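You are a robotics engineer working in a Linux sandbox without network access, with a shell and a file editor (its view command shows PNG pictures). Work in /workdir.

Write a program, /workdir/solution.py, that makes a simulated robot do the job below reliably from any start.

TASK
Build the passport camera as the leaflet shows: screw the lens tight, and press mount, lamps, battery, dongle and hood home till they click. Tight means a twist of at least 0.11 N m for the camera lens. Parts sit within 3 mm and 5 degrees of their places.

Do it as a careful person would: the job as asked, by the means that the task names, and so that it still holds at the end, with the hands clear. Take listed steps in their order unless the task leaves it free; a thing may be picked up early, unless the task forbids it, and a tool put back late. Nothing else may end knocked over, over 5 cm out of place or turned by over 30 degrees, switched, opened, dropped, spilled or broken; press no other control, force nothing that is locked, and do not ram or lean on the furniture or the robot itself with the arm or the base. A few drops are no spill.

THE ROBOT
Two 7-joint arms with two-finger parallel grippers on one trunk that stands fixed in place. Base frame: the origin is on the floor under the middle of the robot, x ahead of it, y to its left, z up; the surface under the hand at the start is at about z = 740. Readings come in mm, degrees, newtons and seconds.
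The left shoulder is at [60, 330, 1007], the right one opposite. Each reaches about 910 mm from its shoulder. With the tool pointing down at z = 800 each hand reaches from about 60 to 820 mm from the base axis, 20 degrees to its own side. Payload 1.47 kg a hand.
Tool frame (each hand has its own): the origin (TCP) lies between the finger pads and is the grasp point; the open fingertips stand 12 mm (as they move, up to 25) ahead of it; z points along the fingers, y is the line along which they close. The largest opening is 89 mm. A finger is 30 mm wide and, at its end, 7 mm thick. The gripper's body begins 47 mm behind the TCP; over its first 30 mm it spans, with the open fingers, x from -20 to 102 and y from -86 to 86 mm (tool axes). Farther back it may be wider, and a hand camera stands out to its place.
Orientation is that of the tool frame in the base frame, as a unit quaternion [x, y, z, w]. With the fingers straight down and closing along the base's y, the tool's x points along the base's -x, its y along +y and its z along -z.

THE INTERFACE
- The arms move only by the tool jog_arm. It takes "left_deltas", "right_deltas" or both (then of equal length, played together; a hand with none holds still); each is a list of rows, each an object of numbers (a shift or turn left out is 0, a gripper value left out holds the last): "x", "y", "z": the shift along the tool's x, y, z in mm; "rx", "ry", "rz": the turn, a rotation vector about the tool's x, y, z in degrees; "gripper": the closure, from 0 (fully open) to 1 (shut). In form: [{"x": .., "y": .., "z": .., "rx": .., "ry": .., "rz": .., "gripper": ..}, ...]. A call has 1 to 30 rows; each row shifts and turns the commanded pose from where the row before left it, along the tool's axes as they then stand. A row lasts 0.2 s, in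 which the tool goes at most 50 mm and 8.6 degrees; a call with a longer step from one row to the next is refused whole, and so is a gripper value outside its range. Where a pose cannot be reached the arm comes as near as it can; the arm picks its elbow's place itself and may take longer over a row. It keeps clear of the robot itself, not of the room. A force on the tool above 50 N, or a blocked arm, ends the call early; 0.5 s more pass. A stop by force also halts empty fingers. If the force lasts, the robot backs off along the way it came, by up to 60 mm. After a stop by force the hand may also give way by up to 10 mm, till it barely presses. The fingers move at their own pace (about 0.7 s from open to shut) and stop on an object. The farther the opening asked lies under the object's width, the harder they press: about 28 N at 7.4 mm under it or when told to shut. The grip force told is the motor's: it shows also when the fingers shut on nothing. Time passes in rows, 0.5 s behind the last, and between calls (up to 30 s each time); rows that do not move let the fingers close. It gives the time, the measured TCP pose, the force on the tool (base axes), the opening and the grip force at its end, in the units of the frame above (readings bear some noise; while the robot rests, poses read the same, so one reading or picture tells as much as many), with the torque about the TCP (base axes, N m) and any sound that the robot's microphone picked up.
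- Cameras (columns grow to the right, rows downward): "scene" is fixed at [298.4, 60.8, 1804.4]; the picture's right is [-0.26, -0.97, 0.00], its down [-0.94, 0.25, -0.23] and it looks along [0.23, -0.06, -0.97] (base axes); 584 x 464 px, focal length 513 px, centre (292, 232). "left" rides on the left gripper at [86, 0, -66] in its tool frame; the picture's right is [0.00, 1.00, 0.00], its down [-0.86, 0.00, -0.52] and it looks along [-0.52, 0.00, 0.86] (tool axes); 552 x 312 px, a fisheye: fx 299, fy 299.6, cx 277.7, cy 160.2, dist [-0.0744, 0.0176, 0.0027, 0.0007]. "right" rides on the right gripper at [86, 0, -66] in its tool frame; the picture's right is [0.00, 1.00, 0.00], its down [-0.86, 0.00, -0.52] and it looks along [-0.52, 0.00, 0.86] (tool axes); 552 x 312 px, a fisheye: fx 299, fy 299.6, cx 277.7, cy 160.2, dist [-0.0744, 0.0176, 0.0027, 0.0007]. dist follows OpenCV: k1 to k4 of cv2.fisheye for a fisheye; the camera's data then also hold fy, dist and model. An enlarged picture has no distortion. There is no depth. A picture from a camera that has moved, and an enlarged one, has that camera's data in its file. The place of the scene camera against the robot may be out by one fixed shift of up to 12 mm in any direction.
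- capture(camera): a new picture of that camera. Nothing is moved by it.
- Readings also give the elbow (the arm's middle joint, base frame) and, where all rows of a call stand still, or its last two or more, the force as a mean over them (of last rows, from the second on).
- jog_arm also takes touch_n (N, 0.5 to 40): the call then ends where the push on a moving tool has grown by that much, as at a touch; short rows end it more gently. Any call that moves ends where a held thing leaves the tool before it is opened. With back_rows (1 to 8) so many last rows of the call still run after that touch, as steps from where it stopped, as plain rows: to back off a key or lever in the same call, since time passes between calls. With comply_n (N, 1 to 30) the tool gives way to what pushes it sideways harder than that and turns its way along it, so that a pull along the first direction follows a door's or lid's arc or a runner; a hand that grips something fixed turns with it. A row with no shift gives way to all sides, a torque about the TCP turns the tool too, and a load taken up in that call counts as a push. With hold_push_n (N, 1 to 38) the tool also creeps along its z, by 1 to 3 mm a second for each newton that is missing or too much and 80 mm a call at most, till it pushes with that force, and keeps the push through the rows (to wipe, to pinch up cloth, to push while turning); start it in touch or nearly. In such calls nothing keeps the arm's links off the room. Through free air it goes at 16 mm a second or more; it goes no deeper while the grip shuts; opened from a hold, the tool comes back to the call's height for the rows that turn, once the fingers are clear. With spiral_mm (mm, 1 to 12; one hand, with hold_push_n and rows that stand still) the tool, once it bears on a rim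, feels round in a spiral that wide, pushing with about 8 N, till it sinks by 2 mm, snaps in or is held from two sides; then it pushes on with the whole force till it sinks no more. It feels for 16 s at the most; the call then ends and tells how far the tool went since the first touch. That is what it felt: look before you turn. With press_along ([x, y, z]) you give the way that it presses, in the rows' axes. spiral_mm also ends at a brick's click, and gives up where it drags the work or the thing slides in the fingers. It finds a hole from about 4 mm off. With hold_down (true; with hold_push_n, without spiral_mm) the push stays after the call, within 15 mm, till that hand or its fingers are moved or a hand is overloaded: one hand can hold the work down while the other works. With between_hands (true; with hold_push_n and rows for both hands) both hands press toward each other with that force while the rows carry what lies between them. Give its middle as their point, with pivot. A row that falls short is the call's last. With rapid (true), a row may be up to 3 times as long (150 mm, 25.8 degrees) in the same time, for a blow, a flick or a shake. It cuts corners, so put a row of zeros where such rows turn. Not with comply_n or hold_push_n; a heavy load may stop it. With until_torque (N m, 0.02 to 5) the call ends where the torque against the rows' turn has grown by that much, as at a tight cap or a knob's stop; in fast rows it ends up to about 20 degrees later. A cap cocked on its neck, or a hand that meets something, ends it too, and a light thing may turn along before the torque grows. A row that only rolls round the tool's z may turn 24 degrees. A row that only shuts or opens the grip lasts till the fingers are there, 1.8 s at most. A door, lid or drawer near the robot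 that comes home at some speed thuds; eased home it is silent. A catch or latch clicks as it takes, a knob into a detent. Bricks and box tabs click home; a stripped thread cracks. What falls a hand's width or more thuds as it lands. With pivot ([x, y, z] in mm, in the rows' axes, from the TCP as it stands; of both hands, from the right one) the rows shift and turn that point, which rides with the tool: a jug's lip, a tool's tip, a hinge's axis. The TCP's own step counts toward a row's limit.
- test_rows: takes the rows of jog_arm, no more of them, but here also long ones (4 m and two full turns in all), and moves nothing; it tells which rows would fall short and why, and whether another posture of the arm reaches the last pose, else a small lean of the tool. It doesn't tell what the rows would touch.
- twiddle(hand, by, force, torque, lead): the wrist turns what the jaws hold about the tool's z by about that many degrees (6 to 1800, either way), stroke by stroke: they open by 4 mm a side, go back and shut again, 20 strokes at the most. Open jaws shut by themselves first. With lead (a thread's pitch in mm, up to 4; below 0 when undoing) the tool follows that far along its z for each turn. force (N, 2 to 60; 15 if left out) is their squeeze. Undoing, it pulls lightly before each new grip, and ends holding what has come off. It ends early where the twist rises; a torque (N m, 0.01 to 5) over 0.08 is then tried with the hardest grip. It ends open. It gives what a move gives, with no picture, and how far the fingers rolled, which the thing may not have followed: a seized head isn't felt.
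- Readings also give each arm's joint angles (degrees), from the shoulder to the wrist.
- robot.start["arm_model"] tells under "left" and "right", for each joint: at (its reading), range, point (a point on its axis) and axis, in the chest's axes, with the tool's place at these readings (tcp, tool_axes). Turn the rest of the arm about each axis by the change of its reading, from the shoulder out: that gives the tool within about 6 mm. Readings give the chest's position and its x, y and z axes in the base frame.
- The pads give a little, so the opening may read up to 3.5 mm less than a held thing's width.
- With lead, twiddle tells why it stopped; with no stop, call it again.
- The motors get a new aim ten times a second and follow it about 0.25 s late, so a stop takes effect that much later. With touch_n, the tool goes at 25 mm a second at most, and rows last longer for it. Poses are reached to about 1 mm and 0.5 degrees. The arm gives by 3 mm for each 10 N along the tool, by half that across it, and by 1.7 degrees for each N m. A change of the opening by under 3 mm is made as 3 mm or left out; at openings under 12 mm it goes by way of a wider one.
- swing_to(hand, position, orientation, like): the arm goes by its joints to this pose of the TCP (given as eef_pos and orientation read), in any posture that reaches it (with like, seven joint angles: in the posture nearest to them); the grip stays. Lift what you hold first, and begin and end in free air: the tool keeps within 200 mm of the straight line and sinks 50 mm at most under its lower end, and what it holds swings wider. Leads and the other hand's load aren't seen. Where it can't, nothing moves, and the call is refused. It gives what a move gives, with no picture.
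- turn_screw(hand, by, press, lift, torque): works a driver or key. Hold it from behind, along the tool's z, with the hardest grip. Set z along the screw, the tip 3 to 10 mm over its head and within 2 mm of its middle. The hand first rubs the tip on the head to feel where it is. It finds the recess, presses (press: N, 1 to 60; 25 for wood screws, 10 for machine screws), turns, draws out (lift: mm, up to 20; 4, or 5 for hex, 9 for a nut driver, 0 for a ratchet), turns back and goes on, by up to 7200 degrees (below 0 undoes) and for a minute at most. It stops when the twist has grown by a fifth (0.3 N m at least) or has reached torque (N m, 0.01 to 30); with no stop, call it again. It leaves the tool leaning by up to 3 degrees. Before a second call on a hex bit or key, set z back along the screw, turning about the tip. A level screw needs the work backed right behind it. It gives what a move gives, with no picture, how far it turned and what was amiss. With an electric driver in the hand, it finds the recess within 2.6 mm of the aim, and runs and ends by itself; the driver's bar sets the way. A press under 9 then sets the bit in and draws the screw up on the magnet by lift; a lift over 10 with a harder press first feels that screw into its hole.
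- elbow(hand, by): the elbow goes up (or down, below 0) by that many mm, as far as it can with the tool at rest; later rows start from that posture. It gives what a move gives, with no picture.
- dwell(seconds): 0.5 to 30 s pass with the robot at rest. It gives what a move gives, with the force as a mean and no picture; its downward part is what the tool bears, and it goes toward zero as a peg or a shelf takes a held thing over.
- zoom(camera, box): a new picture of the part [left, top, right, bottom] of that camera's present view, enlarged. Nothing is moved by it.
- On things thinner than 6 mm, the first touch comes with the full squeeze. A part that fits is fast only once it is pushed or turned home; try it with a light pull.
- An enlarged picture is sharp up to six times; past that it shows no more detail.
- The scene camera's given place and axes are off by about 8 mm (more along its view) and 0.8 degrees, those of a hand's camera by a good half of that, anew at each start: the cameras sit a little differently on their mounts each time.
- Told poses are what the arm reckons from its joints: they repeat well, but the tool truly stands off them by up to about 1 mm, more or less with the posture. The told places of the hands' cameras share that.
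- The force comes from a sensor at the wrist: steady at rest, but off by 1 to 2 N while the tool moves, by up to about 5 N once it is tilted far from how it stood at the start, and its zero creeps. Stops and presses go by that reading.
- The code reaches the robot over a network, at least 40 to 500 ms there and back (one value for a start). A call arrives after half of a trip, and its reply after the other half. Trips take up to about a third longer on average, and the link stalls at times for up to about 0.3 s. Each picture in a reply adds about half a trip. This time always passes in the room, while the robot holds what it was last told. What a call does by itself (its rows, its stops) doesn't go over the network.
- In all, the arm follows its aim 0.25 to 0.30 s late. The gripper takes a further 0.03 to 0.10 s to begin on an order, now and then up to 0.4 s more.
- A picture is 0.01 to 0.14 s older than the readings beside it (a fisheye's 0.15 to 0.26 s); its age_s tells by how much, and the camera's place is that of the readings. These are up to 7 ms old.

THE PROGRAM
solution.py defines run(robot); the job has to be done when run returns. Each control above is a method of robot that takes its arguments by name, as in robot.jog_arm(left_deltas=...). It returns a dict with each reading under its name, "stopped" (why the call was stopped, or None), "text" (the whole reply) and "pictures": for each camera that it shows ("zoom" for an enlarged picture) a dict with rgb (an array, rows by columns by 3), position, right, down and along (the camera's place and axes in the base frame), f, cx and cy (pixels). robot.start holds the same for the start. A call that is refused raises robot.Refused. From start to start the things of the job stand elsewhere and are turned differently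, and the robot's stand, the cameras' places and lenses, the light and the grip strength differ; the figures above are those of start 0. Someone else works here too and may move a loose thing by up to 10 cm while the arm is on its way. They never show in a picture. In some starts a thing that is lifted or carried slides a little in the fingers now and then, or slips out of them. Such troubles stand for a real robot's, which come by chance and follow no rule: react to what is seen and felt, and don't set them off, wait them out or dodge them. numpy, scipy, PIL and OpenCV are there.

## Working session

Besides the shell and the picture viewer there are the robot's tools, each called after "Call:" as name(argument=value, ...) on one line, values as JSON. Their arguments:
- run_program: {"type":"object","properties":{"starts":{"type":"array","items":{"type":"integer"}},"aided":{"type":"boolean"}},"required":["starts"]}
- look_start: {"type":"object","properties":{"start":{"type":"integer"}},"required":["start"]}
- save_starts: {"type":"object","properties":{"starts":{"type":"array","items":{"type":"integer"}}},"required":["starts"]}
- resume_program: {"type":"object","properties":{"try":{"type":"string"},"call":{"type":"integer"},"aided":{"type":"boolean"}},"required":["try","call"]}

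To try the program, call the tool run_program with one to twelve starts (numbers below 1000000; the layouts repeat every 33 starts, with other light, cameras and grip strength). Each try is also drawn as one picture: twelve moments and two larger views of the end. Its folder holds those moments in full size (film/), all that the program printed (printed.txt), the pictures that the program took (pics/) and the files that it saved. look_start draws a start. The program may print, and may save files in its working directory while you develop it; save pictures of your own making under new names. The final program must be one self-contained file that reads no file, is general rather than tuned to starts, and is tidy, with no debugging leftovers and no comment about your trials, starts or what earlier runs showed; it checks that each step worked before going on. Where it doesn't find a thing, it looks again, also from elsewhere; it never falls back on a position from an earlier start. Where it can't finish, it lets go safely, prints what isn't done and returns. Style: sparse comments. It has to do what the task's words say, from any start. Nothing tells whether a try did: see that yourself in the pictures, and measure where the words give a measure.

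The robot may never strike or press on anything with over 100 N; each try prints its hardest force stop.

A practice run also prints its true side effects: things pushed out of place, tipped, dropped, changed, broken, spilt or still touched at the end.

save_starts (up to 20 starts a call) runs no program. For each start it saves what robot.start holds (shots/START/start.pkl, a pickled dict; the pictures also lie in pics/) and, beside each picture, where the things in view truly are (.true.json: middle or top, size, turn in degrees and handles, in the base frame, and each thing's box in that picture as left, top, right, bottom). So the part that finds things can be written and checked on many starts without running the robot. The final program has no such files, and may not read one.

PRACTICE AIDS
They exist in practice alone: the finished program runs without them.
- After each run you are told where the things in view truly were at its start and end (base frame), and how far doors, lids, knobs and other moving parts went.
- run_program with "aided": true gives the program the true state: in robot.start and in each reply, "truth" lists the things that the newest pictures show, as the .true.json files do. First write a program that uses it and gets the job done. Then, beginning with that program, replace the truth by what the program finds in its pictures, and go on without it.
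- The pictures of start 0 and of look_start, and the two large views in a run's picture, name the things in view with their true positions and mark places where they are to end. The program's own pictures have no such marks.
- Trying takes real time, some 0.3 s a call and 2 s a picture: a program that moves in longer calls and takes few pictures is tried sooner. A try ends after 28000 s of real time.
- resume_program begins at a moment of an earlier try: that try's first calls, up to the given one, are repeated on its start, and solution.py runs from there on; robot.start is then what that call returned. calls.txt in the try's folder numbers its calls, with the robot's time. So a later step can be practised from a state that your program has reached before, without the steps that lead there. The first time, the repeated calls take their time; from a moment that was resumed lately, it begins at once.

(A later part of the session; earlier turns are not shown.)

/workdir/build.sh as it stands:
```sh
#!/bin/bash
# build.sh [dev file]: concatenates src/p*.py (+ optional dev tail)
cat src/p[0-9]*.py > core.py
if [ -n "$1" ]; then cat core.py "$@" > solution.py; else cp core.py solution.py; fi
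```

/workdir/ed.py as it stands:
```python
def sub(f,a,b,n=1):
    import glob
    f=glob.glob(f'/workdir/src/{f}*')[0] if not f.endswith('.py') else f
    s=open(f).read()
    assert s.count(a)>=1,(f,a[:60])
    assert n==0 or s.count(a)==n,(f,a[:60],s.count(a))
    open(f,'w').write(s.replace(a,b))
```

```bash
cd /workdir && cat dev.py v/drop.py lg.sh rp.py ed.py mkres.py; ls runs
```

```text
# ================================================================ DEV ONLY
import sys, pickle, time, traceback, base64, zlib, builtins
np.set_printoptions(precision=1, suppress=True, linewidth=200)
_LOG = open('log.txt', 'w')
_REC = open('recs.pkl', 'wb')
_D = dict(n=0, t=0, truth=[], recs=[], states={}, depth=0, views=[], job=None)
RESUME = None
_KIND = {'camera housing': 'housing', 'sensor board': 'board', 'lens filter': 'filter', 'lens mount': 'mount', 'camera lens': 'lens', 'lens hood': 'hood', 'iris emitter': 'emitter', 'flash pod': 'pod', 'camera battery': 'battery', 'signing dongle': 'dongle'}
def log(*a): builtins.print(' ' * _D['depth'], *a, file=_LOG, flush=True)
def print(*a):
    log('PRINT', *a); builtins.print(f"[{_D['n']}]", *a)
_BLANK = np.zeros((2, 2, 3), np.uint8)
def enc(o):
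    if isinstance(o, Pose): return ('#Pose', o.p, o.R)
    if isinstance(o, Thing): return ('#Thing', enc(o.__dict__))
    if isinstance(o, World): return ('#World', enc(o.__dict__))
    if isinstance(o, View): return ('#View', enc({k: v for k, v in o.__dict__.items() if k not in ('rgb', 'classes')}))
    if isinstance(o, Arm):
        d = enc({k: v for k, v in o.__dict__.items() if k != 'robot'})
        if d['wide']: d['wide'][1]['shot'] = dict(d['wide'][1]['shot'], rgb=_BLANK)
        return ('#Arm', d)
    if isinstance(o, Job): return ('#Job', enc({k: v for k, v in o.__dict__.items() if k != 'robot'}))
    if isinstance(o, dict): return {k: enc(v) for k, v in o.items()}
    if isinstance(o, (list, tuple)) and not hasattr(o, '_fields'): return type(o)(enc(v) for v in o)
    if hasattr(o, '_fields'): return None
    return o.copy() if isinstance(o, np.ndarray) and o.size < 1000 else o
def dec(o):
    if isinstance(o, tuple) and o and isinstance(o[0], str) and o[0][:1] == '#':
        if o[0] == '#Pose': return Pose(o[1], o[2])
        x = object.__new__(globals()[o[0][1:]]); x.__dict__.update(dec(o[1]))
        if o[0] == '#View':
            x.classes = {}; x.rgb = cv2.GaussianBlur(x.shot['rgb'].astype(np.float32), (0, 0), 0.7) * np.float32(getattr(x, 'gain', 1))
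        return x
    if isinstance(o, dict): return {k: dec(v) for k, v in o.items()}
    if isinstance(o, (list, tuple)): return type(o)(dec(v) for v in o)
    return o
def fmt(o):
    if isinstance(o, Pose):
        y, p = yaw_pitch(o.R)
        return f"<{o.p[0]:.1f},{o.p[1]:.1f},{o.p[2]:.1f} " + (f"y{wrap(y):.0f} p{p:.0f}>" if o.R[2, 2] < -0.3 else f"yaw{bearing(o.R[:,0]):.1f} z{o.R[2,2]:.3f}>")
    if isinstance(o, Thing): return f"{o.kind}{fmt(o.pose)}"
    if isinstance(o, Arm): return o.hand[0].upper()
    if isinstance(o, Plan): return f"Plan({o.cost:.1f} {o.arm.hand[0]} {fmt(o.grip)} w{o.width} o{o.opening:.0f} -> {fmt(o.goal)})"
    if isinstance(o, (View, Job, World)): return ''
    if isinstance(o, (float, np.floating)): return f"{o:.2f}"
    if isinstance(o, (list, tuple)): return '(' + ' '.join(fmt(v) for v in o[:6]) + ')'
    return str(o).replace('\n', ' ')[:70]
def true_near(kind, p):
    c = [t for t in _D['truth'] if _KIND.get(t['name']) == kind]
    if not c: return ''
    t = min(c, key=lambda t: norm(np.array(t['centre']) - p))
    return f"TRUE {t['centre']} yaw{t['yaw']} tilt{t['tilt']} z{t['foot_top_z']}"
_call = Arm.call
def call(self, name, **k):
    _D['n'] += 1
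    rows = k.get(self.hand + '_deltas')
    d = f"{len(rows)}r" + ''.join(f" g{(1 - r['gripper']) * OPEN:.0f}" for r in rows if 'gripper' in r) if rows else ''
    d += ''.join(f" {a}={fmt(b)}" for a, b in k.items() if 'deltas' not in a and a not in ('hand', 'like', 'press_along', 'orientation', 'camera'))
    orig = getattr(self.robot, name); got = []
    class R:
        Refused = self.robot.Refused
    def f(**kk):
        got.append(orig(**kk)); return got[0]
    rb = self.robot; r = R(); setattr(r, name, f); self.robot = r
    try:
        return _call(self, name, **k)
    finally:
        self.robot = rb
        if got:
            r = got[0]; _D['t'] = r.get('time_s', _D['t']); _D['last'] = r
            if r.get('truth'):
                for t in r['truth']:
                    old = [o for o in _D['truth'] if o['name'] == t['name']]
                    if len(old) < sum(o['name'] == t['name'] for o in r['truth']) or (t['name'] in ('flash pod', 'iris emitter') and _D.get('names') != [o['name'] for o in r['truth']]): continue
                    o = min(old, key=lambda o: norm(np.subtract(o['centre'], t['centre'])))
                    dd = norm(np.subtract(o['centre'], t['centre']))
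                    if (self.held is None or t['name'] == 'camera housing' or dd > 9) and (dd > 5 or t['name'] == 'camera housing' and dd > 1.8 or abs(t['tilt'] - o['tilt']) > 8) and not (self.held and norm(t['centre'] - (self.pose @ self.held.pose)(POINTS[self.held.kind].mean(0))) < 14):
                        log(f"!! MOVED {t['name']} {o['centre']} yaw{o['yaw']} -> {t['centre']} yaw{t['yaw']} tilt{t['tilt']}")
                _D['truth'] = r['truth']; _D['names'] = [o['name'] for o in r['truth']]
            h = self.hand
            s = ''
            if h + '_eef_pos' in r:
                s = f"{fmt(self.pose)} w{self.width} F{r[h + '_ft_force']}"
                if name in ('swing_to', 'twiddle') or abs(self.joints[[2, 4]]).max() > 60 or abs(self.joints[6]) > 140: s += f" J{np.round(self.joints).astype(int)}"
            known = ('time_s', 'left_', 'right_', 'chest', 'truth', 'left joints', 'right joints')
            extra = ' | '.join(l.strip() for l in r.get('text', '').split('\n') if l.strip() and not l.strip().startswith(known)) if name not in ('zoom', 'capture') else ''
            extra = extra.replace("the force on the tool changed by as much as was asked; the commanded pose now lies on the row's line, as far along as the tool got", 'TOUCH')
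            extra = re.sub(r'stops so far[^|]*\|?|; the commanded pose is now the measured one|stopped in row |\((left|right) hand\)', '', extra)
            log(f"#{_D['n']} {_D['t']:.0f}s {h[0].upper()} {name} {d} => {s} {extra[:330]}")
        else: log(f"#{_D['n']} {name} {d} REFUSED")
Arm.call = call
_look = Arm.look
def look(self, *a, **k):
    v = _look(self, *a, **k); v.hand = self.hand; v.n = _D['n']; v.offset = self.offset; v.owner = self.hand; v.gain = 1 if self.gain is None else self.gain; v.width = self.width; _D['views'].append(v); return v
Arm.look = look
def trace(owner, name, after=None, record=False, quiet=False):
    f = getattr(owner, name, None) if owner else globals().get(name)
    if f is None: return
    def g(*a, **k):
        if not quiet: log(f"{name}({' '.join(fmt(x) for x in a)})")
        rec = None
        if record:
            job = _D['job']; rec = dict(name=name, n=_D['n'], args=enc(a[1:]), job=enc(job) if job else None, truth=_D['truth']); nv = len(_D['views'])
        _D['depth'] += 1; t0 = time.process_time(); out = None
        try:
            out = f(*a, **k)
            if out is not None or after: log(f"{name + ' ' if quiet else ''}-> {fmt(out)} {after(out, *a) if after else ''}" + (f" cpu{time.process_time() - t0:.1f}" if time.process_time() - t0 > 1.5 else ''))
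            return out
        except Setback as e:
            log(f"SETBACK in {name}: {e}"); raise
        except Exception:
            log(traceback.format_exc()); raise
        finally:
            _D['depth'] -= 1
            if rec:
                for v in _D['views'][nv:]: v.gain = (lambda g: 1 if g is None else g)(next(x for x in _D['job'].arms if x.hand == v.hand).gain)
                rec.update(views=enc(_D['views'][nv:]), out=enc(out), after=enc(_D['job']), truth_after=_D['truth']); pickle.dump(rec, _REC); _REC.flush(); del _D['views'][nv:]
    setattr(owner, name, g) if owner else globals().__setitem__(name, g)
def _survey(out, job, *a):
    w = job.world
    return f"housing {fmt(w.housing)} loose " + ' '.join(f"{t.kind[:3]}({t.middle[0]:.0f},{t.middle[1]:.0f}):{t.score:.2f}" for t in w.loose) + f" clutter {len(w.clutter)}"
trace(Job, 'survey', _survey, True)
trace(Job, 'examine', lambda o, j, arm, t, *a: fmt(t) + true_near(t.kind, t.pose.p), True)
trace(Job, 'sight', lambda o, j, arm, *a: f"hold {fmt(arm.held.pose)} at {fmt(arm.pose @ arm.held.pose)} {true_near(arm.held.kind, arm.pose.p)} housing {fmt(j.world.housing)} {true_near('housing', 0)}", True)
trace(Job, 'press', None, True)
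trace(Job, 'screw', None, True)
trace(Arm, 'enclosed')
trace(Job, 'choose', quiet=True)
for n in ('drag', 'draw_near', 'take', 'set_down', 'put_aside', 'insert', 'empty_hands', 'park', 'prepare'): trace(Job, n)
trace(Arm, 'calibrate', lambda o, a: f"{fmt(a.offset.p)} {rotvec(a.offset.R)}")
_fp = fit_pose
def fit_pose(view, kind, pose, *a, **k):
    out = _fp(view, kind, pose, *a, **k)
    if _D.get('live') and sys._getframe(1).f_code.co_name != 'refined': log(f"fit {kind} moved {out[0].p - pose.p} turn {rotvec(out[0].R @ pose.R.T)} share {out[1]:.2f}")
    return out
_install = Job.install
def install(self):
    _D['states'][_D['n']] = enc(self); pickle.dump(dict(states=_D['states']), open('log.pkl', 'wb'))
    kind, place = self.pending or max(self.remaining()[0], key=lambda item: self.world.housing(item[1])[0])
    log(f"==== INSTALL {kind} {np.round(place)} after call {_D['n']}")
    _install(self)
    log(f"==== DONE {kind}", true_near(kind, self.world.housing(place)), 'want', self.world.housing(place), true_near('housing', 0))
Job.install = install
_init = Job.__init__
def init(self, robot):
    _D['job'] = self; _D['live'] = True
    if RESUME:
        n, st = pickle.loads(zlib.decompress(base64.b64decode(RESUME)))
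        self.__dict__.update(dec(st).__dict__); _D['n'] = n; self.robot = robot
        self.sounds = Counter(self.sounds)
        for a in self.arms: a.robot = robot; a.sounds = self.sounds
        def once(): del self.survey, self.empty_hands
        self.survey = once; self.empty_hands = lambda: None
    else: _init(self, robot)
Job.__init__ = init
_enc = enc
def enc(o):
    if isinstance(o, Job): return ('#Job', _enc({k: v for k, v in o.__dict__.items() if k != 'robot' and not callable(v)}))
    return _enc(o)
_run = run
def run(robot):
    try: _run(robot)
    except BaseException:
        log(traceback.format_exc()); builtins.print(traceback.format_exc()[-250:])
    finally:
        import resource; log('maxrss', resource.getrusage(0).ru_maxrss // 1024)
        builtins.print('calls', _D['n'], 'time', _D['t'])

# DEV: lets go of each part once, somewhere on its way to the seat
_ins = Job.insert
_dropped = set()
def insert(self, arm, goal, place):
    key = (arm.held.kind, place)
    rng = np.random.default_rng(abs(int(self.world.housing.p[0] * 1000 + place[0] * 7 + place[1] * 13 + place[2])) + SEED)
    if key not in _dropped and rng.random() < (0.75 if key[0] in ('pod', 'emitter') else 1):
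        _dropped.add(key)
        fly = self.fly
        def falling(a, g, opening=None):
            if a is not arm or norm((g.p - self.world.housing(place))[:2]) > 60: return fly(a, g, opening)
            del self.fly
            def move(*corners, opening=None):
                del arm.move
                poses = [pose for a, b in zip([arm.aim, *corners], corners) for pose in sweep(arm, a, b)]
                k = int(rng.integers(3, min(max(len(poses) - 3, 4), 17)))
                poses = poses[:k + 4]
                rows = []
                for a, b in zip([arm.aim, *poses], poses):
                    step = a.inv() @ b
                    rows.append(dict(zip(("x", "y", "z", "rx", "ry", "rz"), map(float, [*step.p, *rotvec(step.R)]))))
                rows[min(k, len(rows) - 1)]['gripper'] = float(max(0, 1 - (arm.width + 8) / OPEN))
                arm.held = None
                arm.jog(rows); arm.call('dwell', seconds=2); arm.aim, arm.readings = arm.pose, 0
                arm.look()
                log('!! DROPPED', key[0], true_near(key[0], arm.pose.p), 'row', k, 'housing', fmt(self.world.housing))
                raise Setback('DROP ' + key[0])
            arm.move = move
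            fly(a, g, opening)
        self.fly = falling
    _dropped.add(key)
    _ins(self, arm, goal, place)
Job.insert = insert
SEED = 0
_build = Job.build
def build(self):
    while self.remaining():
        n = len(self.world.seated); self.rounds = 0
        _build(self)
        if len(self.world.seated) == n or self.rounds < 30: break
Job.build = build
#!/bin/bash
# lg.sh RUN : digest of logs
for d in runs/$1*; do echo "## $d $(tail -1 $d/printed.txt | cut -c1-80)"; grep -n "PRINT\|!!\|Traceback\|Error\|REFUSED\|left the tool\|thud\|crack\|above 50\|blocked\|set_down(\|spiral_mm" $d/log.txt | sed 's/  */ /g' | cut -c1-${2:-190} | head -${3:-25}; done
# offline replay helpers
import os,sys,glob,pickle
src=open('core.py').read()+open('dev.py').read().replace("open('log.txt', 'w')","sys.stdout").replace("open('recs.pkl', 'wb')","open(os.devnull,'wb')")
exec(compile(src,'all','exec'),globals())
from mont import mont
def recs(run,name=None):
    d=sorted(glob.glob(f'runs/{run}*'))[0]
    if not os.path.exists(d+'/recs.pkl'): return [r for r in pickle.load(open(d+'/log.pkl','rb'))['recs'] if name in(None,r['name'])]
    f=open(d+'/recs.pkl','rb');out=[]
    while 1:
        try: r=pickle.load(f)
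        except Exception: return out
        if name in(None,r['name']): out.append(r)
def show(v,items=(),s=1):
    im=np.clip(v.shot['rgb'][...,::-1],0,255).astype(np.uint8);im=cv2.resize(im,None,fx=s,fy=s,interpolation=cv2.INTER_CUBIC).copy()
    for P in items:
        for u in (v.project(P)+.5)*s-.5: cv2.circle(im,(int(u[0]*8),int(u[1]*8)),8,(255,0,255),-1,cv2.LINE_AA,3)
    return im
def edges_of(v,kind,pose,**k): return pose(outline(v,SHAPES[kind],pose,**k)[0])
def sub(f,a,b,n=1):
    import glob
    f=glob.glob(f'/workdir/src/{f}*')[0] if not f.endswith('.py') else f
    s=open(f).read()
    assert s.count(a)>=1,(f,a[:60])
    assert n==0 or s.count(a)==n,(f,a[:60],s.count(a))
    open(f,'w').write(s.replace(a,b))
# mkres.py RUNDIR CALL : builds solution.py that resumes from the state saved after that call
import sys,pickle,zlib,base64,os,glob
d=sorted(glob.glob(f'runs/{sys.argv[1]}*'))[0]
S=pickle.load(open(d+'/log.pkl','rb'))['states'];n=int(sys.argv[2]);st=S[n]
for a in st[1]['arms']:
    w=a[1]['wide'][1];w['shot']=dict(w['shot'],rgb=w['shot']['rgb']*0)
open('v/res.py','w').write(f"RESUME = {base64.b64encode(zlib.compress(pickle.dumps((n,st)))).decode()!r}\n")
os.system('./build.sh dev.py v/res.py '+' '.join(sys.argv[3:]));print(d,n,os.path.getsize('solution.py'))
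002_start0
003_start0
004_start0
005_start0
006_start0
007_start0
008_start0
009_start0
010_start0
010_start1
010_start2
010_start3
010_start4
010_start5
011_start0
012_start0
012_start1
012_start2
012_start3
013_start1
014_start1
015_start1
016_start1
017_start1
017_start4
017_start5
017_start7
018_start10
018_start11
018_start4
018_start5
018_start6
018_start7
018_start8
018_start9
019_start10
019_start11
019_start4
019_start8
020_start12
020_start13
020_start14
020_start15
020_start16
020_start17
020_start18
020_start19
021_start0
022_start0
022_start12
022_start13
022_start16
```

```bash
cd /workdir && python - <<'E'
from ed import sub
sub('p4','if max(scores) < 0.55:','if max(scores) < 0.47:')
E
./build.sh dev.py v/drop.py && python -c "import ast;ast.parse(open('solution.py').read())" && cp -r src v/src_023
```

```text
(no output)
```

Call:
run_program(starts=[12,13,16,0], aided=true)

```text
start 12: the program ran to its end; ended at 489 s after 232 calls; force stops 0; side effects: none; picture: runs/023_start12/film.png
truly, at the start (base frame, mm): camera housing middle [692.0, -17.0, 760.0], turned 89.0 degrees; sensor board middle [673.0, 171.0, 756.0], turned -74.0 degrees; lens filter middle [557.0, 247.0, 745.0], turned 125.0 degrees; lens mount middle [761.0, 147.0, 747.0], turned 104.0 degrees; camera lens middle [749.0, 392.0, 762.0], turned -118.0 degrees; lens hood middle [493.0, 105.0, 752.0], turned 121.0 degrees; iris emitter middle [709.0, -329.0, 750.0], turned -95.0 degrees; flash pod middle [536.0, -107.0, 750.0], turned -73.0 degrees; flash pod middle [794.0, -420.0, 750.0], turned 166.0 degrees; flash pod middle [485.0, -74.0, 750.0], turned 10.0 degrees; iris emitter middle [635.0, -331.0, 750.0], turned 179.0 degrees; flash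 pod middle [794.0, -167.0, 750.0], turned -127.0 degrees; flash pod middle [497.0, -326.0, 750.0], turned -119.0 degrees; flash pod middle [585.0, -297.0, 750.0], turned -84.0 degrees; camera battery middle [520.0, 8.0, 751.0], turned -37.0 degrees; signing dongle middle [717.0, -213.0, 746.0], turned 8.0 degrees
truly, at the end (base frame, mm): camera housing middle [692.0, -17.0, 760.0], turned 89.0 degrees; sensor board middle [691.0, -48.0, 772.0], turned -91.0 degrees; lens filter middle [643.0, 67.0, 776.0], turned 113.0 degrees; lens mount middle [692.0, -47.0, 777.0], turned 89.0 degrees; camera lens middle [749.0, 392.0, 762.0], turned -118.0 degrees; lens hood middle [493.0, 105.0, 752.0], turned 121.0 degrees; iris emitter middle [709.0, -329.0, 750.0], turned -95.0 degrees; flash pod middle [536.0, -107.0, 750.0], turned -73.0 degrees; flash pod middle [794.0, -420.0, 750.0], turned 166.0 degrees; flash pod middle [485.0, -74.0, 750.0], turned 10.0 degrees; iris emitter middle [635.0, -331.0, 750.0], turned 179.0 degrees; flash pod middle [794.0, -167.0, 750.0], turned -127.0 degrees; flash pod middle [497.0, -326.0, 750.0], turned -119.0 degrees; flash pod middle [585.0, -297.0, 750.0], turned -84.0 degrees; camera battery middle [520.0, 8.0, 751.0], turned -37.0 degrees; signing dongle middle [717.0, -213.0, 746.0], turned 8.0 degrees
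[45] Looking again: DROP board
[94] Looking again: DROP mount
[137] Looking again: DROP filter
[153] Looking again: no filter is in sight
[169] Looking again: no filter is in sight
[185] Looking again: no filter is in sight
[200] Looking again: no filter is in sight
[215] Looking again: no filter is in sight
[231] Looking again: no filter is in sight
[232] Not done: fit the filter, fit the emitter, fit the pod, fit the pod, fit the pod, fit the emitter, fit the pod, fit the pod, fit the pod, fit the battery, fit the dongle, fit the lens, fit the hood
calls 232 time 488.5

start 13: the program ran to its end; ended at 1055 s after 461 calls; force stops 0; side effects: none; picture: runs/023_start13/film.png
truly, at the start (base frame, mm): camera housing middle [653.0, 141.0, 760.0], turned -77.0 degrees; sensor board middle [540.0, 337.0, 756.0], turned -74.0 degrees; lens filter middle [675.0, 412.0, 745.0], turned -98.0 degrees; lens mount middle [500.0, 218.0, 747.0], turned -7.0 degrees; camera lens middle [433.0, 403.0, 762.0], turned 123.0 degrees; lens hood middle [835.0, 443.0, 752.0], turned 142.0 degrees; iris emitter middle [513.0, 111.0, 750.0], turned 74.0 degrees; flash pod middle [564.0, -17.0, 750.0], turned -61.0 degrees; flash pod middle [624.0, -125.0, 750.0], turned -125.0 degrees; flash pod middle [819.0, -224.0, 750.0], turned 163.0 degrees; iris emitter middle [735.0, -88.0, 750.0], turned 23.0 degrees; flash pod middle [455.0, 41.0, 750.0], turned 152.0 degrees; flash pod middle [455.0, 163.0, 750.0], turned -7.0 degrees; flash pod middle [669.0, -262.0, 750.0], turned 64.0 degrees; camera battery middle [486.0, -64.0, 751.0], turned 6.0 degrees; signing dongle middle [505.0, -291.0, 746.0], turned 91.0 degrees
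truly, at the end (base frame, mm): camera housing middle [653.0, 141.0, 760.0], turned -77.0 degrees; sensor board middle [646.0, 171.0, 772.0], turned -77.0 degrees; lens filter middle [647.0, 170.0, 783.0], turned -134.0 degrees; lens mount middle [647.0, 170.0, 777.0], turned -77.0 degrees; camera lens middle [433.0, 403.0, 762.0], turned 123.0 degrees; lens hood middle [835.0, 443.0, 752.0], turned 142.0 degrees; iris emitter middle [513.0, 111.0, 750.0], turned 74.0 degrees; flash pod middle [564.0, -17.0, 750.0], turned -61.0 degrees; flash pod middle [624.0, -125.0, 750.0], turned -125.0 degrees; flash pod middle [838.0, -114.0, 750.0], turned 146.0 degrees; iris emitter middle [735.0, -88.0, 750.0], turned 23.0 degrees; flash pod middle [455.0, 41.0, 750.0], turned 152.0 degrees; flash pod middle [455.0, 163.0, 750.0], turned -7.0 degrees; flash pod middle [705.0, 184.0, 777.0], turned 94.0 degrees; camera battery middle [486.0, -64.0, 751.0], turned 6.0 degrees; signing dongle middle [505.0, -291.0, 746.0], turned 91.0 degrees
[41] Looking again: DROP board
[91] Looking again: DROP mount
[143] Looking again: DROP filter
[193] Looking again: DROP pod
[212] Looking again: the pod is not where it was
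[240] Looking again: the fingers missed the pod
[297] Looking again: the fingers missed the pod
[325] Looking again: the fingers missed the pod
[353] Looking again: the fingers missed the pod
[381] Looking again: the fingers missed the pod
[404] Looking again: the pod is not where it was
[431] Looking again: the fingers missed the pod
[459] Looking again: the fingers missed the pod
[461] Not done: fit the emitter, fit the pod, fit the pod, fit the emitter, fit the pod, fit the pod, fit the pod, fit the battery, fit the dongle, fit the lens, fit the hood
calls 461 time 1054.6

start 16: the program ran to its end; ended at 1182 s after 508 calls; force stops 0; side effects: none; picture: runs/023_start16/film.png
truly, at the start (base frame, mm): camera housing middle [634.0, -90.0, 760.0], turned -90.0 degrees; sensor board middle [521.0, 77.0, 756.0], turned -116.0 degrees; lens filter middle [677.0, 205.0, 745.0], turned -47.0 degrees; lens mount middle [696.0, 95.0, 747.0], turned -172.0 degrees; camera lens middle [432.0, 261.0, 762.0], turned 92.0 degrees; lens hood middle [774.0, 239.0, 752.0], turned 19.0 degrees; iris emitter middle [533.0, -434.0, 750.0], turned 103.0 degrees; flash pod middle [608.0, -539.0, 750.0], turned 4.0 degrees; flash pod middle [740.0, -196.0, 750.0], turned 160.0 degrees; flash pod middle [740.0, -251.0, 750.0], turned -164.0 degrees; iris emitter middle [735.0, -488.0, 750.0], turned 65.0 degrees; flash pod middle [515.0, -104.0, 750.0], turned -114.0 degrees; flash pod middle [804.0, -377.0, 750.0], turned 58.0 degrees; flash pod middle [627.0, -403.0, 750.0], turned 128.0 degrees; camera battery middle [470.0, -192.0, 751.0], turned 127.0 degrees; signing dongle middle [566.0, -333.0, 746.0], turned -87.0 degrees
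truly, at the end (base frame, mm): camera housing middle [634.0, -90.0, 760.0], turned -90.0 degrees; sensor board middle [633.0, -59.0, 772.0], turned -90.0 degrees; lens filter middle [634.0, -60.0, 783.0], turned -76.0 degrees; lens mount middle [634.0, -60.0, 777.0], turned 90.0 degrees; camera lens middle [432.0, 261.0, 762.0], turned 92.0 degrees; lens hood middle [774.0, 239.0, 752.0], turned 19.0 degrees; iris emitter middle [533.0, -434.0, 750.0], turned 103.0 degrees; flash pod middle [608.0, -539.0, 750.0], turned 4.0 degrees; flash pod middle [758.0, -204.0, 751.0], turned -70.0 degrees; flash pod middle [430.0, -344.0, 750.0], turned -135.0 degrees; iris emitter middle [735.0, -488.0, 750.0], turned 65.0 degrees; flash pod middle [515.0, -104.0, 750.0], turned -114.0 degrees; flash pod middle [694.0, -60.0, 777.0], turned 64.0 degrees; flash pod middle [676.0, -102.0, 777.0], turned 157.0 degrees; camera battery middle [470.0, -192.0, 751.0], turned 127.0 degrees; signing dongle middle [566.0, -333.0, 746.0], turned -87.0 degrees
[41] Looking again: DROP board
[90] Looking again: DROP mount
[144] Looking again: DROP filter
[195] Looking again: DROP pod
[273] Looking again: DROP pod
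[301] Looking again: the fingers missed the pod
[341] Looking again: the pod is not where it was
[365] Looking again: the pod is not where it was
[393] Looking again: the fingers missed the pod
[421] Looking again: the fingers missed the pod
[448] Looking again: the fingers missed the pod
[478] Looking again: the fingers missed the pod
[506] Looking again: the fingers missed the pod
[508] Not done: fit the emitter, fit the pod, fit the emitter, fit the pod, fit the pod, fit the pod, fit the battery, fit the dongle, fit the lens, fit the hood
calls 508 time 1181.6

start 0: the program ran to its end; ended at 2286 s after 883 calls; force stops 0; side effects: none; picture: runs/023_start0/film.png
truly, at the start (base frame, mm): camera housing middle [619.0, 20.0, 760.0], turned -93.0 degrees; sensor board middle [661.0, 229.0, 756.0], turned -90.0 degrees; lens filter middle [764.0, 160.0, 745.0], turned -23.0 degrees; lens mount middle [802.0, 279.0, 747.0], turned -115.0 degrees; camera lens middle [488.0, 400.0, 762.0], turned -179.0 degrees; lens hood middle [684.0, 438.0, 752.0], turned -8.0 degrees; iris emitter middle [633.0, -265.0, 750.0], turned -179.0 degrees; flash pod middle [605.0, -322.0, 750.0], turned 2.0 degrees; flash pod middle [497.0, -65.0, 750.0], turned -152.0 degrees; flash pod middle [431.0, -70.0, 750.0], turned -15.0 degrees; iris emitter middle [615.0, -196.0, 750.0], turned 93.0 degrees; flash pod middle [495.0, 22.0, 750.0], turned -169.0 degrees; flash pod middle [487.0, -286.0, 750.0], turned -30.0 degrees; flash pod middle [504.0, -226.0, 750.0], turned -75.0 degrees; camera battery middle [685.0, -156.0, 751.0], turned -24.0 degrees; signing dongle middle [424.0, -147.0, 746.0], turned -130.0 degrees
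truly, at the end (base frame, mm): camera housing middle [619.0, 21.0, 760.0], turned -94.0 degrees; sensor board middle [621.0, 50.0, 772.0], turned -93.0 degrees; lens mount middle [621.0, 51.0, 777.0], turned -93.0 degrees; camera lens middle [621.0, 51.0, 801.0], turned 155.0 degrees; lens hood middle [621.0, 51.0, 827.0], turned -29.0 degrees; iris emitter middle [617.0, -9.0, 777.0], turned 147.0 degrees; flash pod middle [681.0, 47.0, 777.0], turned 180.0 degrees; flash pod middle [576.0, 11.0, 777.0], turned -14.0 degrees; flash pod middle [581.0, 96.0, 777.0], turned -16.0 degrees; iris emitter middle [625.0, 110.0, 777.0], turned 107.0 degrees; flash pod middle [561.0, 54.0, 777.0], turned 9.0 degrees; flash pod middle [661.0, 6.0, 777.0], turned -2.0 degrees; flash pod middle [666.0, 90.0, 777.0], turned -45.0 degrees; camera battery middle [644.0, -69.0, 777.0], turned -94.0 degrees; signing dongle middle [568.0, -64.0, 788.0], turned -94.0 degrees
[46] Looking again: DROP board
[101] Looking again: DROP mount
[140] Looking again: DROP filter
[162] Looking again: the fingers met something over the filter
[211] Looking again: DROP pod
[297] Looking again: DROP pod
[367] Looking again: DROP emitter
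[437] Looking again: DROP emitter
[482] Looking again: DROP pod
[539] Looking again: DROP pod
[623] Looking again: DROP battery
[700] Looking again: DROP dongle
[758] Looking again: DROP lens
[849] Looking again: DROP hood
[883] The camera is built.
calls 883 time 2285.4
```

```bash
cd /workdir && ./lg.sh 023 200 60; grep -n "filter" runs/023_start0/log.txt | cut -c1-220 | head -50
```

```text
## runs/023_start0 calls 883 time 2285.4
66: !! MOVED sensor board [660.0, 229.0, 756.0] yaw-90.0 -> [659.0, 223.0, 756.0] yaw-88.0 tilt0
70: !! DROPPED board TRUE [659.0, 223.0, 756.0] yaw-88.0 tilt0 z[750.0, 761.0] row 5 housing <620.6,21.6,740.0 yaw-93.2 z1.000>
72: PRINT Looking again: DROP board
171: !! DROPPED mount TRUE [805.0, 276.0, 747.0] yaw-100.0 tilt0 z[740.0, 754.0] row 4 housing <619.8,20.7,740.0 yaw-93.4 z1.000>
173: PRINT Looking again: DROP mount
247: !! MOVED lens filter [764.0, 160.0, 745.0] yaw-22.0 -> [734.0, 159.0, 745.0] yaw-13.0 tilt0
251: !! DROPPED filter TRUE [734.0, 159.0, 745.0] yaw-13.0 tilt0 z[740.0, 750.0] row 4 housing <620.0,21.1,740.0 yaw-93.4 z1.000>
253: PRINT Looking again: DROP filter
301: PRINT Looking again: the fingers met something over the filter
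392: !! MOVED flash pod [605.0, -322.0, 750.0] yaw2.0 -> [642.0, -207.0, 750.0] yaw34.0 tilt90
396: !! DROPPED pod TRUE [497.0, -65.0, 750.0] yaw-152.0 tilt0 z[740.0, 761.0] row 10 housing <620.0,21.1,740.0 yaw-93.3 z1.000>
398: PRINT Looking again: DROP pod
449: set_down( R <564.3,-382.5,744.2 yaw-112.4 z0.869>)
453: !! MOVED flash pod [560.0, -381.0, 753.0] yaw115.0 -> [569.0, -387.0, 750.0] yaw135.0 tilt0
546: !! MOVED flash pod [494.0, 22.0, 750.0] yaw-169.0 -> [525.0, 63.0, 750.0] yaw133.0 tilt90
550: !! DROPPED pod TRUE [525.0, 63.0, 750.0] yaw133.0 tilt90 z[740.0, 759.0] row 3 housing <619.0,21.1,740.0 yaw-93.4 z1.000>
552: PRINT Looking again: DROP pod
603: set_down( L <397.7,64.1,744.0 yaw30.0 z0.883>)
607: !! MOVED flash pod [399.0, 60.0, 753.0] yaw-62.0 -> [396.0, 67.0, 750.0] yaw-61.0 tilt0
671: !! MOVED iris emitter [610.0, -197.0, 750.0] yaw93.0 -> [632.0, -158.0, 750.0] yaw-171.0 tilt90
675: !! DROPPED emitter TRUE [632.0, -158.0, 750.0] yaw-171.0 tilt90 z[739.0, 760.0] row 9 housing <618.5,21.0,740.0 yaw-93.4 z1.000>
677: PRINT Looking again: DROP emitter
731: set_down( R <502.5,-255.7,744.3 yaw-30.0 z0.866>)
735: !! MOVED iris emitter [501.0, -261.0, 753.0] yaw154.0 -> [505.0, -251.0, 750.0] yaw145.0 tilt0
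796: !! MOVED iris emitter [505.0, -250.0, 750.0] yaw144.0 -> [479.0, -116.0, 750.0] yaw148.0 tilt0
800: !! DROPPED emitter TRUE [479.0, -116.0, 750.0] yaw148.0 tilt0 z[740.0, 761.0] row 6 housing <619.5,20.8,740.0 yaw-93.3 z1.000>
802: PRINT Looking again: DROP emitter
886: !! MOVED flash pod [497.0, -65.0, 750.0] yaw-152.0 -> [494.0, -46.0, 750.0] yaw-70.0 tilt90
890: !! DROPPED pod TRUE [666.0, 90.0, 777.0] yaw-45.0 tilt0 z[766.0, 787.0] row 6 housing <619.1,21.0,740.0 yaw-93.4 z1.000>
892: PRINT Looking again: DROP pod
942: set_down( R <385.0,-260.0,744.3 yaw-90.0 z0.866>)
946: !! MOVED flash pod [381.0, -260.0, 753.0] yaw-32.0 -> [390.0, -261.0, 750.0] yaw-29.0 tilt0
993: !! MOVED flash pod [395.0, 68.0, 750.0] yaw-61.0 -> [340.0, 120.0, 750.0] yaw51.0 tilt90
997: !! DROPPED pod TRUE [581.0, 95.0, 777.0] yaw-15.0 tilt0 z[766.0, 787.0] row 5 housing <619.5,21.2,740.0 yaw-93.4 z1.000>
999: PRINT Looking again: DROP pod
1083: set_down( R <375.9,117.7,744.0 yaw120.0 z0.883>)
1087: !! MOVED flash pod [379.0, 120.0, 753.0] yaw35.0 -> [370.0, 114.0, 750.0] yaw25.0 tilt0
1148: !! MOVED camera battery [685.0, -156.0, 751.0] yaw-24.0 -> [684.0, -149.0, 751.0] yaw-33.0 tilt0
1152: !! DROPPED battery TRUE [684.0, -149.0, 751.0] yaw-33.0 tilt0 z[740.0, 762.0] row 3 housing <619.5,21.1,740.0 yaw-93.4 z1.000>
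1154: PRINT Looking again: DROP battery
1258: set_down( L <404.0,-107.7,746.0 yaw150.0 z-0.000>)
1280: !! MOVED signing dongle [415.0, -89.0, 746.0] yaw150.0 -> [415.0, -110.0, 746.0] yaw133.0 tilt90
1284: !! DROPPED dongle TRUE [415.0, -110.0, 746.0] yaw133.0 tilt90 z[740.0, 752.0] row 7 housing <618.7,21.3,740.0 yaw-93.5 z1.000>
1286: PRINT Looking again: DROP dongle
1339: set_down( R <420.0,52.0,746.0 yaw-0.0 z0.000>)
1390: !! MOVED camera lens [488.0, 401.0, 762.0] yaw-178.0 -> [594.0, 97.0, 795.0] yaw164.0 tilt31
1394: !! DROPPED lens TRUE [594.0, 97.0, 795.0] yaw164.0 tilt31 z[763.0, 828.0] row 14 housing <619.7,21.4,740.0 yaw-93.4 z1.000>
1396: PRINT Looking again: DROP lens
1447: set_down( L <420.0,100.0,740.0 yaw-29.1 z1.000>)
1539: #847 2205s L jog_arm 9r g60 => <667.3,332.1,867.3 y17 p-0> w59.1 F[0.5, 0.6, -0.3] heard: thud
1542: !! DROPPED hood TRUE [682.0, 437.0, 752.0] yaw2.0 tilt0 z[740.0, 764.0] row 5 housing <619.5,21.5,740.0 yaw-93.5 z1.000>
1544: PRINT Looking again: DROP hood
1612: PRINT The camera is built.
## runs/023_start12 calls 232 time 488.5
64: !! MOVED sensor board [674.0, 171.0, 756.0] yaw-73.0 -> [666.0, 172.0, 756.0] yaw-79.0 tilt0
68: !! DROPPED board TRUE [666.0, 172.0, 756.0] yaw-79.0 tilt0 z[750.0, 761.0] row 3 housing <691.5,-14.1,740.0 yaw88.6 z1.000>
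70: PRINT Looking again: DROP board
163: !! DROPPED mount TRUE [764.0, 143.0, 747.0] yaw103.0 tilt0 z[740.0, 754.0] row 3 housing <692.7,-17.3,740.0 yaw88.7 z1.000>
165: PRINT Looking again: DROP mount
242: !! MOVED lens filter [556.0, 246.0, 745.0] yaw125.0 -> [643.0, 67.0, 776.0] yaw113.0 tilt28
246: !! DROPPED filter TRUE [643.0, 67.0, 776.0] yaw113.0 tilt28 z[764.0, 788.0] row 9 housing <691.6,-17.8,740.0 yaw88.6 z1.000>
248: PRINT Looking again: DROP filter
279: PRINT Looking again: no filter is in sight
311: PRINT Looking again: no filter is in sight
343: PRINT Looking again: no filter is in sight
373: PRINT Looking again: no filter is in sight
403: PRINT Looking again: no filter is in sight
435: PRINT Looking again: no filter is in sight
440: PRINT Not done: fit the filter, fit the emitter, fit the pod, fit the pod, fit the pod, fit the emitter, fit the pod, fit the pod, fit the pod, fit the battery, fit the dongle, fit the lens, fit 
## runs/023_start13 calls 461 time 1054.6
62: !! MOVED sensor board [541.0, 337.0, 756.0] yaw-74.0 -> [551.0, 340.0, 756.0] yaw-70.0 tilt0
66: !! DROPPED board TRUE [551.0, 340.0, 756.0] yaw-70.0 tilt0 z[750.0, 761.0] row 3 housing <653.9,141.2,740.0 yaw-76.9 z1.000>
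68: PRINT Looking again: DROP board
164: !! DROPPED mount TRUE [500.0, 221.0, 747.0] yaw-6.0 tilt0 z[740.0, 754.0] row 3 housing <653.5,140.8,740.0 yaw-76.8 z1.000>
166: PRINT Looking again: DROP mount
257: !! DROPPED filter TRUE [677.0, 408.0, 745.0] yaw-107.0 tilt0 z[740.0, 750.0] row 3 housing <653.7,140.7,740.0 yaw-76.8 z1.000>
259: PRINT Looking again: DROP filter
353: !! MOVED flash pod [819.0, -224.0, 750.0] yaw162.0 -> [796.0, -199.0, 750.0] yaw-175.0 tilt90
354: #191 357s R jog_arm 20r g27 => <768.2,-225.1,843.5 y15 p38> w10.9 F[-1.0, -1.1, 0.7] 8 : the held thing left the tool
357: !! DROPPED pod TRUE [796.0, -195.0, 750.0] yaw-175.0 tilt90 z[737.0, 762.0] row 16 housing <653.4,140.8,740.0 yaw-76.8 z1.000>
359: PRINT Looking again: DROP pod
396: !! MOVED flash pod [796.0, -195.0, 750.0] yaw-175.0 -> [838.0, -114.0, 750.0] yaw146.0 tilt90
402: PRINT Looking again: the pod is not where it was
455: PRINT Looking again: the fingers missed the pod
554: PRINT Looking again: the fingers missed the pod
606: PRINT Looking again: the fingers missed the pod
659: PRINT Looking again: the fingers missed the pod
712: PRINT Looking again: the fingers missed the pod
756: PRINT Looking again: the pod is not where it was
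807: PRINT Looking again: the fingers missed the pod
859: PRINT Looking again: the fingers missed the pod
865: PRINT Not done: fit the emitter, fit the pod, fit the pod, fit the emitter, fit the pod, fit the pod, fit the pod, fit the battery, fit the dongle, fit the lens, fit the hood
## runs/023_start16 calls 508 time 1181.6
65: !! DROPPED board TRUE [522.0, 79.0, 756.0] yaw-116.0 tilt0 z[750.0, 761.0] row 3 housing <636.0,-90.1,740.0 yaw-89.9 z1.000>
67: PRINT Looking again: DROP board
156: !! MOVED lens mount [696.0, 95.0, 747.0] yaw-173.0 -> [660.0, 5.0, 779.0] yaw131.0 tilt13
160: !! DROPPED mount TRUE [660.0, 5.0, 779.0] yaw131.0 tilt13 z[764.0, 793.0] row 13 housing <634.7,-90.2,740.0 yaw-90.0 z1.000>
162: PRINT Looking again: DROP mount
209: set_down( R <400.0,-0.0,740.0 yaw-180.0 z1.000>)
213: !! MOVED lens mount [400.0, 1.0, 752.0] yaw-179.0 -> [399.0, 1.0, 747.0] yaw-179.0 tilt0
260: !! MOVED lens filter [677.0, 207.0, 745.0] yaw-48.0 -> [659.0, 148.0, 745.0] yaw-59.0 tilt0
264: !! DROPPED filter TRUE [659.0, 148.0, 745.0] yaw-59.0 tilt0 z[740.0, 750.0] row 7 housing <635.1,-90.7,740.0 yaw-89.9 z1.000>
266: PRINT Looking again: DROP filter
359: !! MOVED flash pod [739.0, -251.0, 750.0] yaw-164.0 -> [749.0, -314.0, 750.0] yaw-172.0 tilt90
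363: !! DROPPED pod TRUE [740.0, -196.0, 750.0] yaw160.0 tilt0 z[740.0, 761.0] row 5 housing <634.9,-90.5,740.0 yaw-89.9 z1.000>
365: PRINT Looking again: DROP pod
470: set_down( R <424.1,-342.4,744.1 yaw-125.8 z0.878>)
474: !! MOVED flash pod [420.0, -341.0, 753.0] yaw-147.0 -> [430.0, -344.0, 750.0] yaw-135.0 tilt0
494: !! MOVED flash pod [740.0, -196.0, 750.0] yaw160.0 -> [758.0, -204.0, 751.0] yaw-70.0 tilt142
498: !! DROPPED pod TRUE [694.0, -60.0, 777.0] yaw64.0 tilt0 z[766.0, 787.0] row 6 housing <634.8,-90.5,740.0 yaw-89.9 z1.000>
500: PRINT Looking again: DROP pod
551: PRINT Looking again: the fingers missed the pod
629: PRINT Looking again: the pod is not where it was
677: PRINT Looking again: the pod is not where it was
727: #392 878s R jog_arm 1r g11 => <581.1,-169.0,801.3 y-35 p30> w12.9 F[0.2, 0.2, 0.6] 1 : the held thing left the tool
730: PRINT Looking again: the fingers missed the pod
781: PRINT Looking again: the fingers missed the pod
832: PRINT Looking again: the fingers missed the pod
887: PRINT Looking again: the fingers missed the pod
940: PRINT Looking again: the fingers missed the pod
946: PRINT Not done: fit the emitter, fit the pod, fit the emitter, fit the pod, fit the pod, fit the pod, fit the battery, fit the dongle, fit the lens, fit the hood
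234: ==== INSTALL filter [-30.   0.  38.] after call 132
235: take( filter<761.6,160.4,740.0 yaw0.0 z1.000> (-30.00 0.00 38))
238:  examine( L filter<761.6,160.4,740.0 yaw0.0 z1.000>)
240:   -> False filter<763.7,161.3,739.8 yaw0.0 z1.000>TRUE [764.0, 160.0, 745.0] yaw-23.0 tilt0 z[740.0, 750.0]
247:  !! MOVED lens filter [764.0, 160.0, 745.0] yaw-22.0 -> [734.0, 159.0, 745.0] yaw-13.0 tilt0
251:  !! DROPPED filter TRUE [734.0, 159.0, 745.0] yaw-13.0 tilt0 z[740.0, 750.0] row 4 housing <620.0,21.1,740.0 yaw-93.4 z1.000>
252:  SETBACK in insert: DROP filter
253: PRINT Looking again: DROP filter
288: ==== INSTALL filter [-30.   0.  38.] after call 157
289: take( filter<734.9,160.9,740.0 yaw0.0 z1.000> (-30.00 0.00 38))
294:  examine( L filter<734.9,160.9,740.0 yaw0.0 z1.000>)
296:   -> False filter<734.7,159.8,739.9 yaw-0.0 z1.000>TRUE [734.0, 159.0, 745.0] yaw-13.0 tilt0 z[740.0, 750.0]
300:  SETBACK in take: the fingers met something over the filter
301: PRINT Looking again: the fingers met something over the filter
334: ==== INSTALL filter [-30.   0.  38.] after call 179
335: take( filter<734.9,161.5,740.0 yaw0.0 z1.000> (-30.00 0.00 38))
340:  examine( L filter<734.9,161.5,740.0 yaw0.0 z1.000>)
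342:   -> False filter<734.8,159.2,739.9 yaw-0.0 z1.000>TRUE [734.0, 159.0, 745.0] yaw-13.0 tilt0 z[740.0, 750.0]
352:   fit filter moved [ 0.2 -0.1  0. ] turn [0.4 0.4 0. ] share 0.66
353:   fit filter moved [ 0.2 -0.1 -0. ] turn [0.5 0.4 0. ] share 0.64
354:   fit filter moved [ 0.1 -0.  -0. ] turn [0.5 0.5 0. ] share 0.64
365: press( filter (-30.00 0.00 38))
376: ==== DONE filter TRUE [621.0, 51.0, 783.0] yaw16.0 tilt0 z[778.0, 788.0] want [621.8  51.1 778. ] TRUE [619.0, 20.0, 760.0] yaw-93.0 tilt0 z[740.0, 781.0]
```

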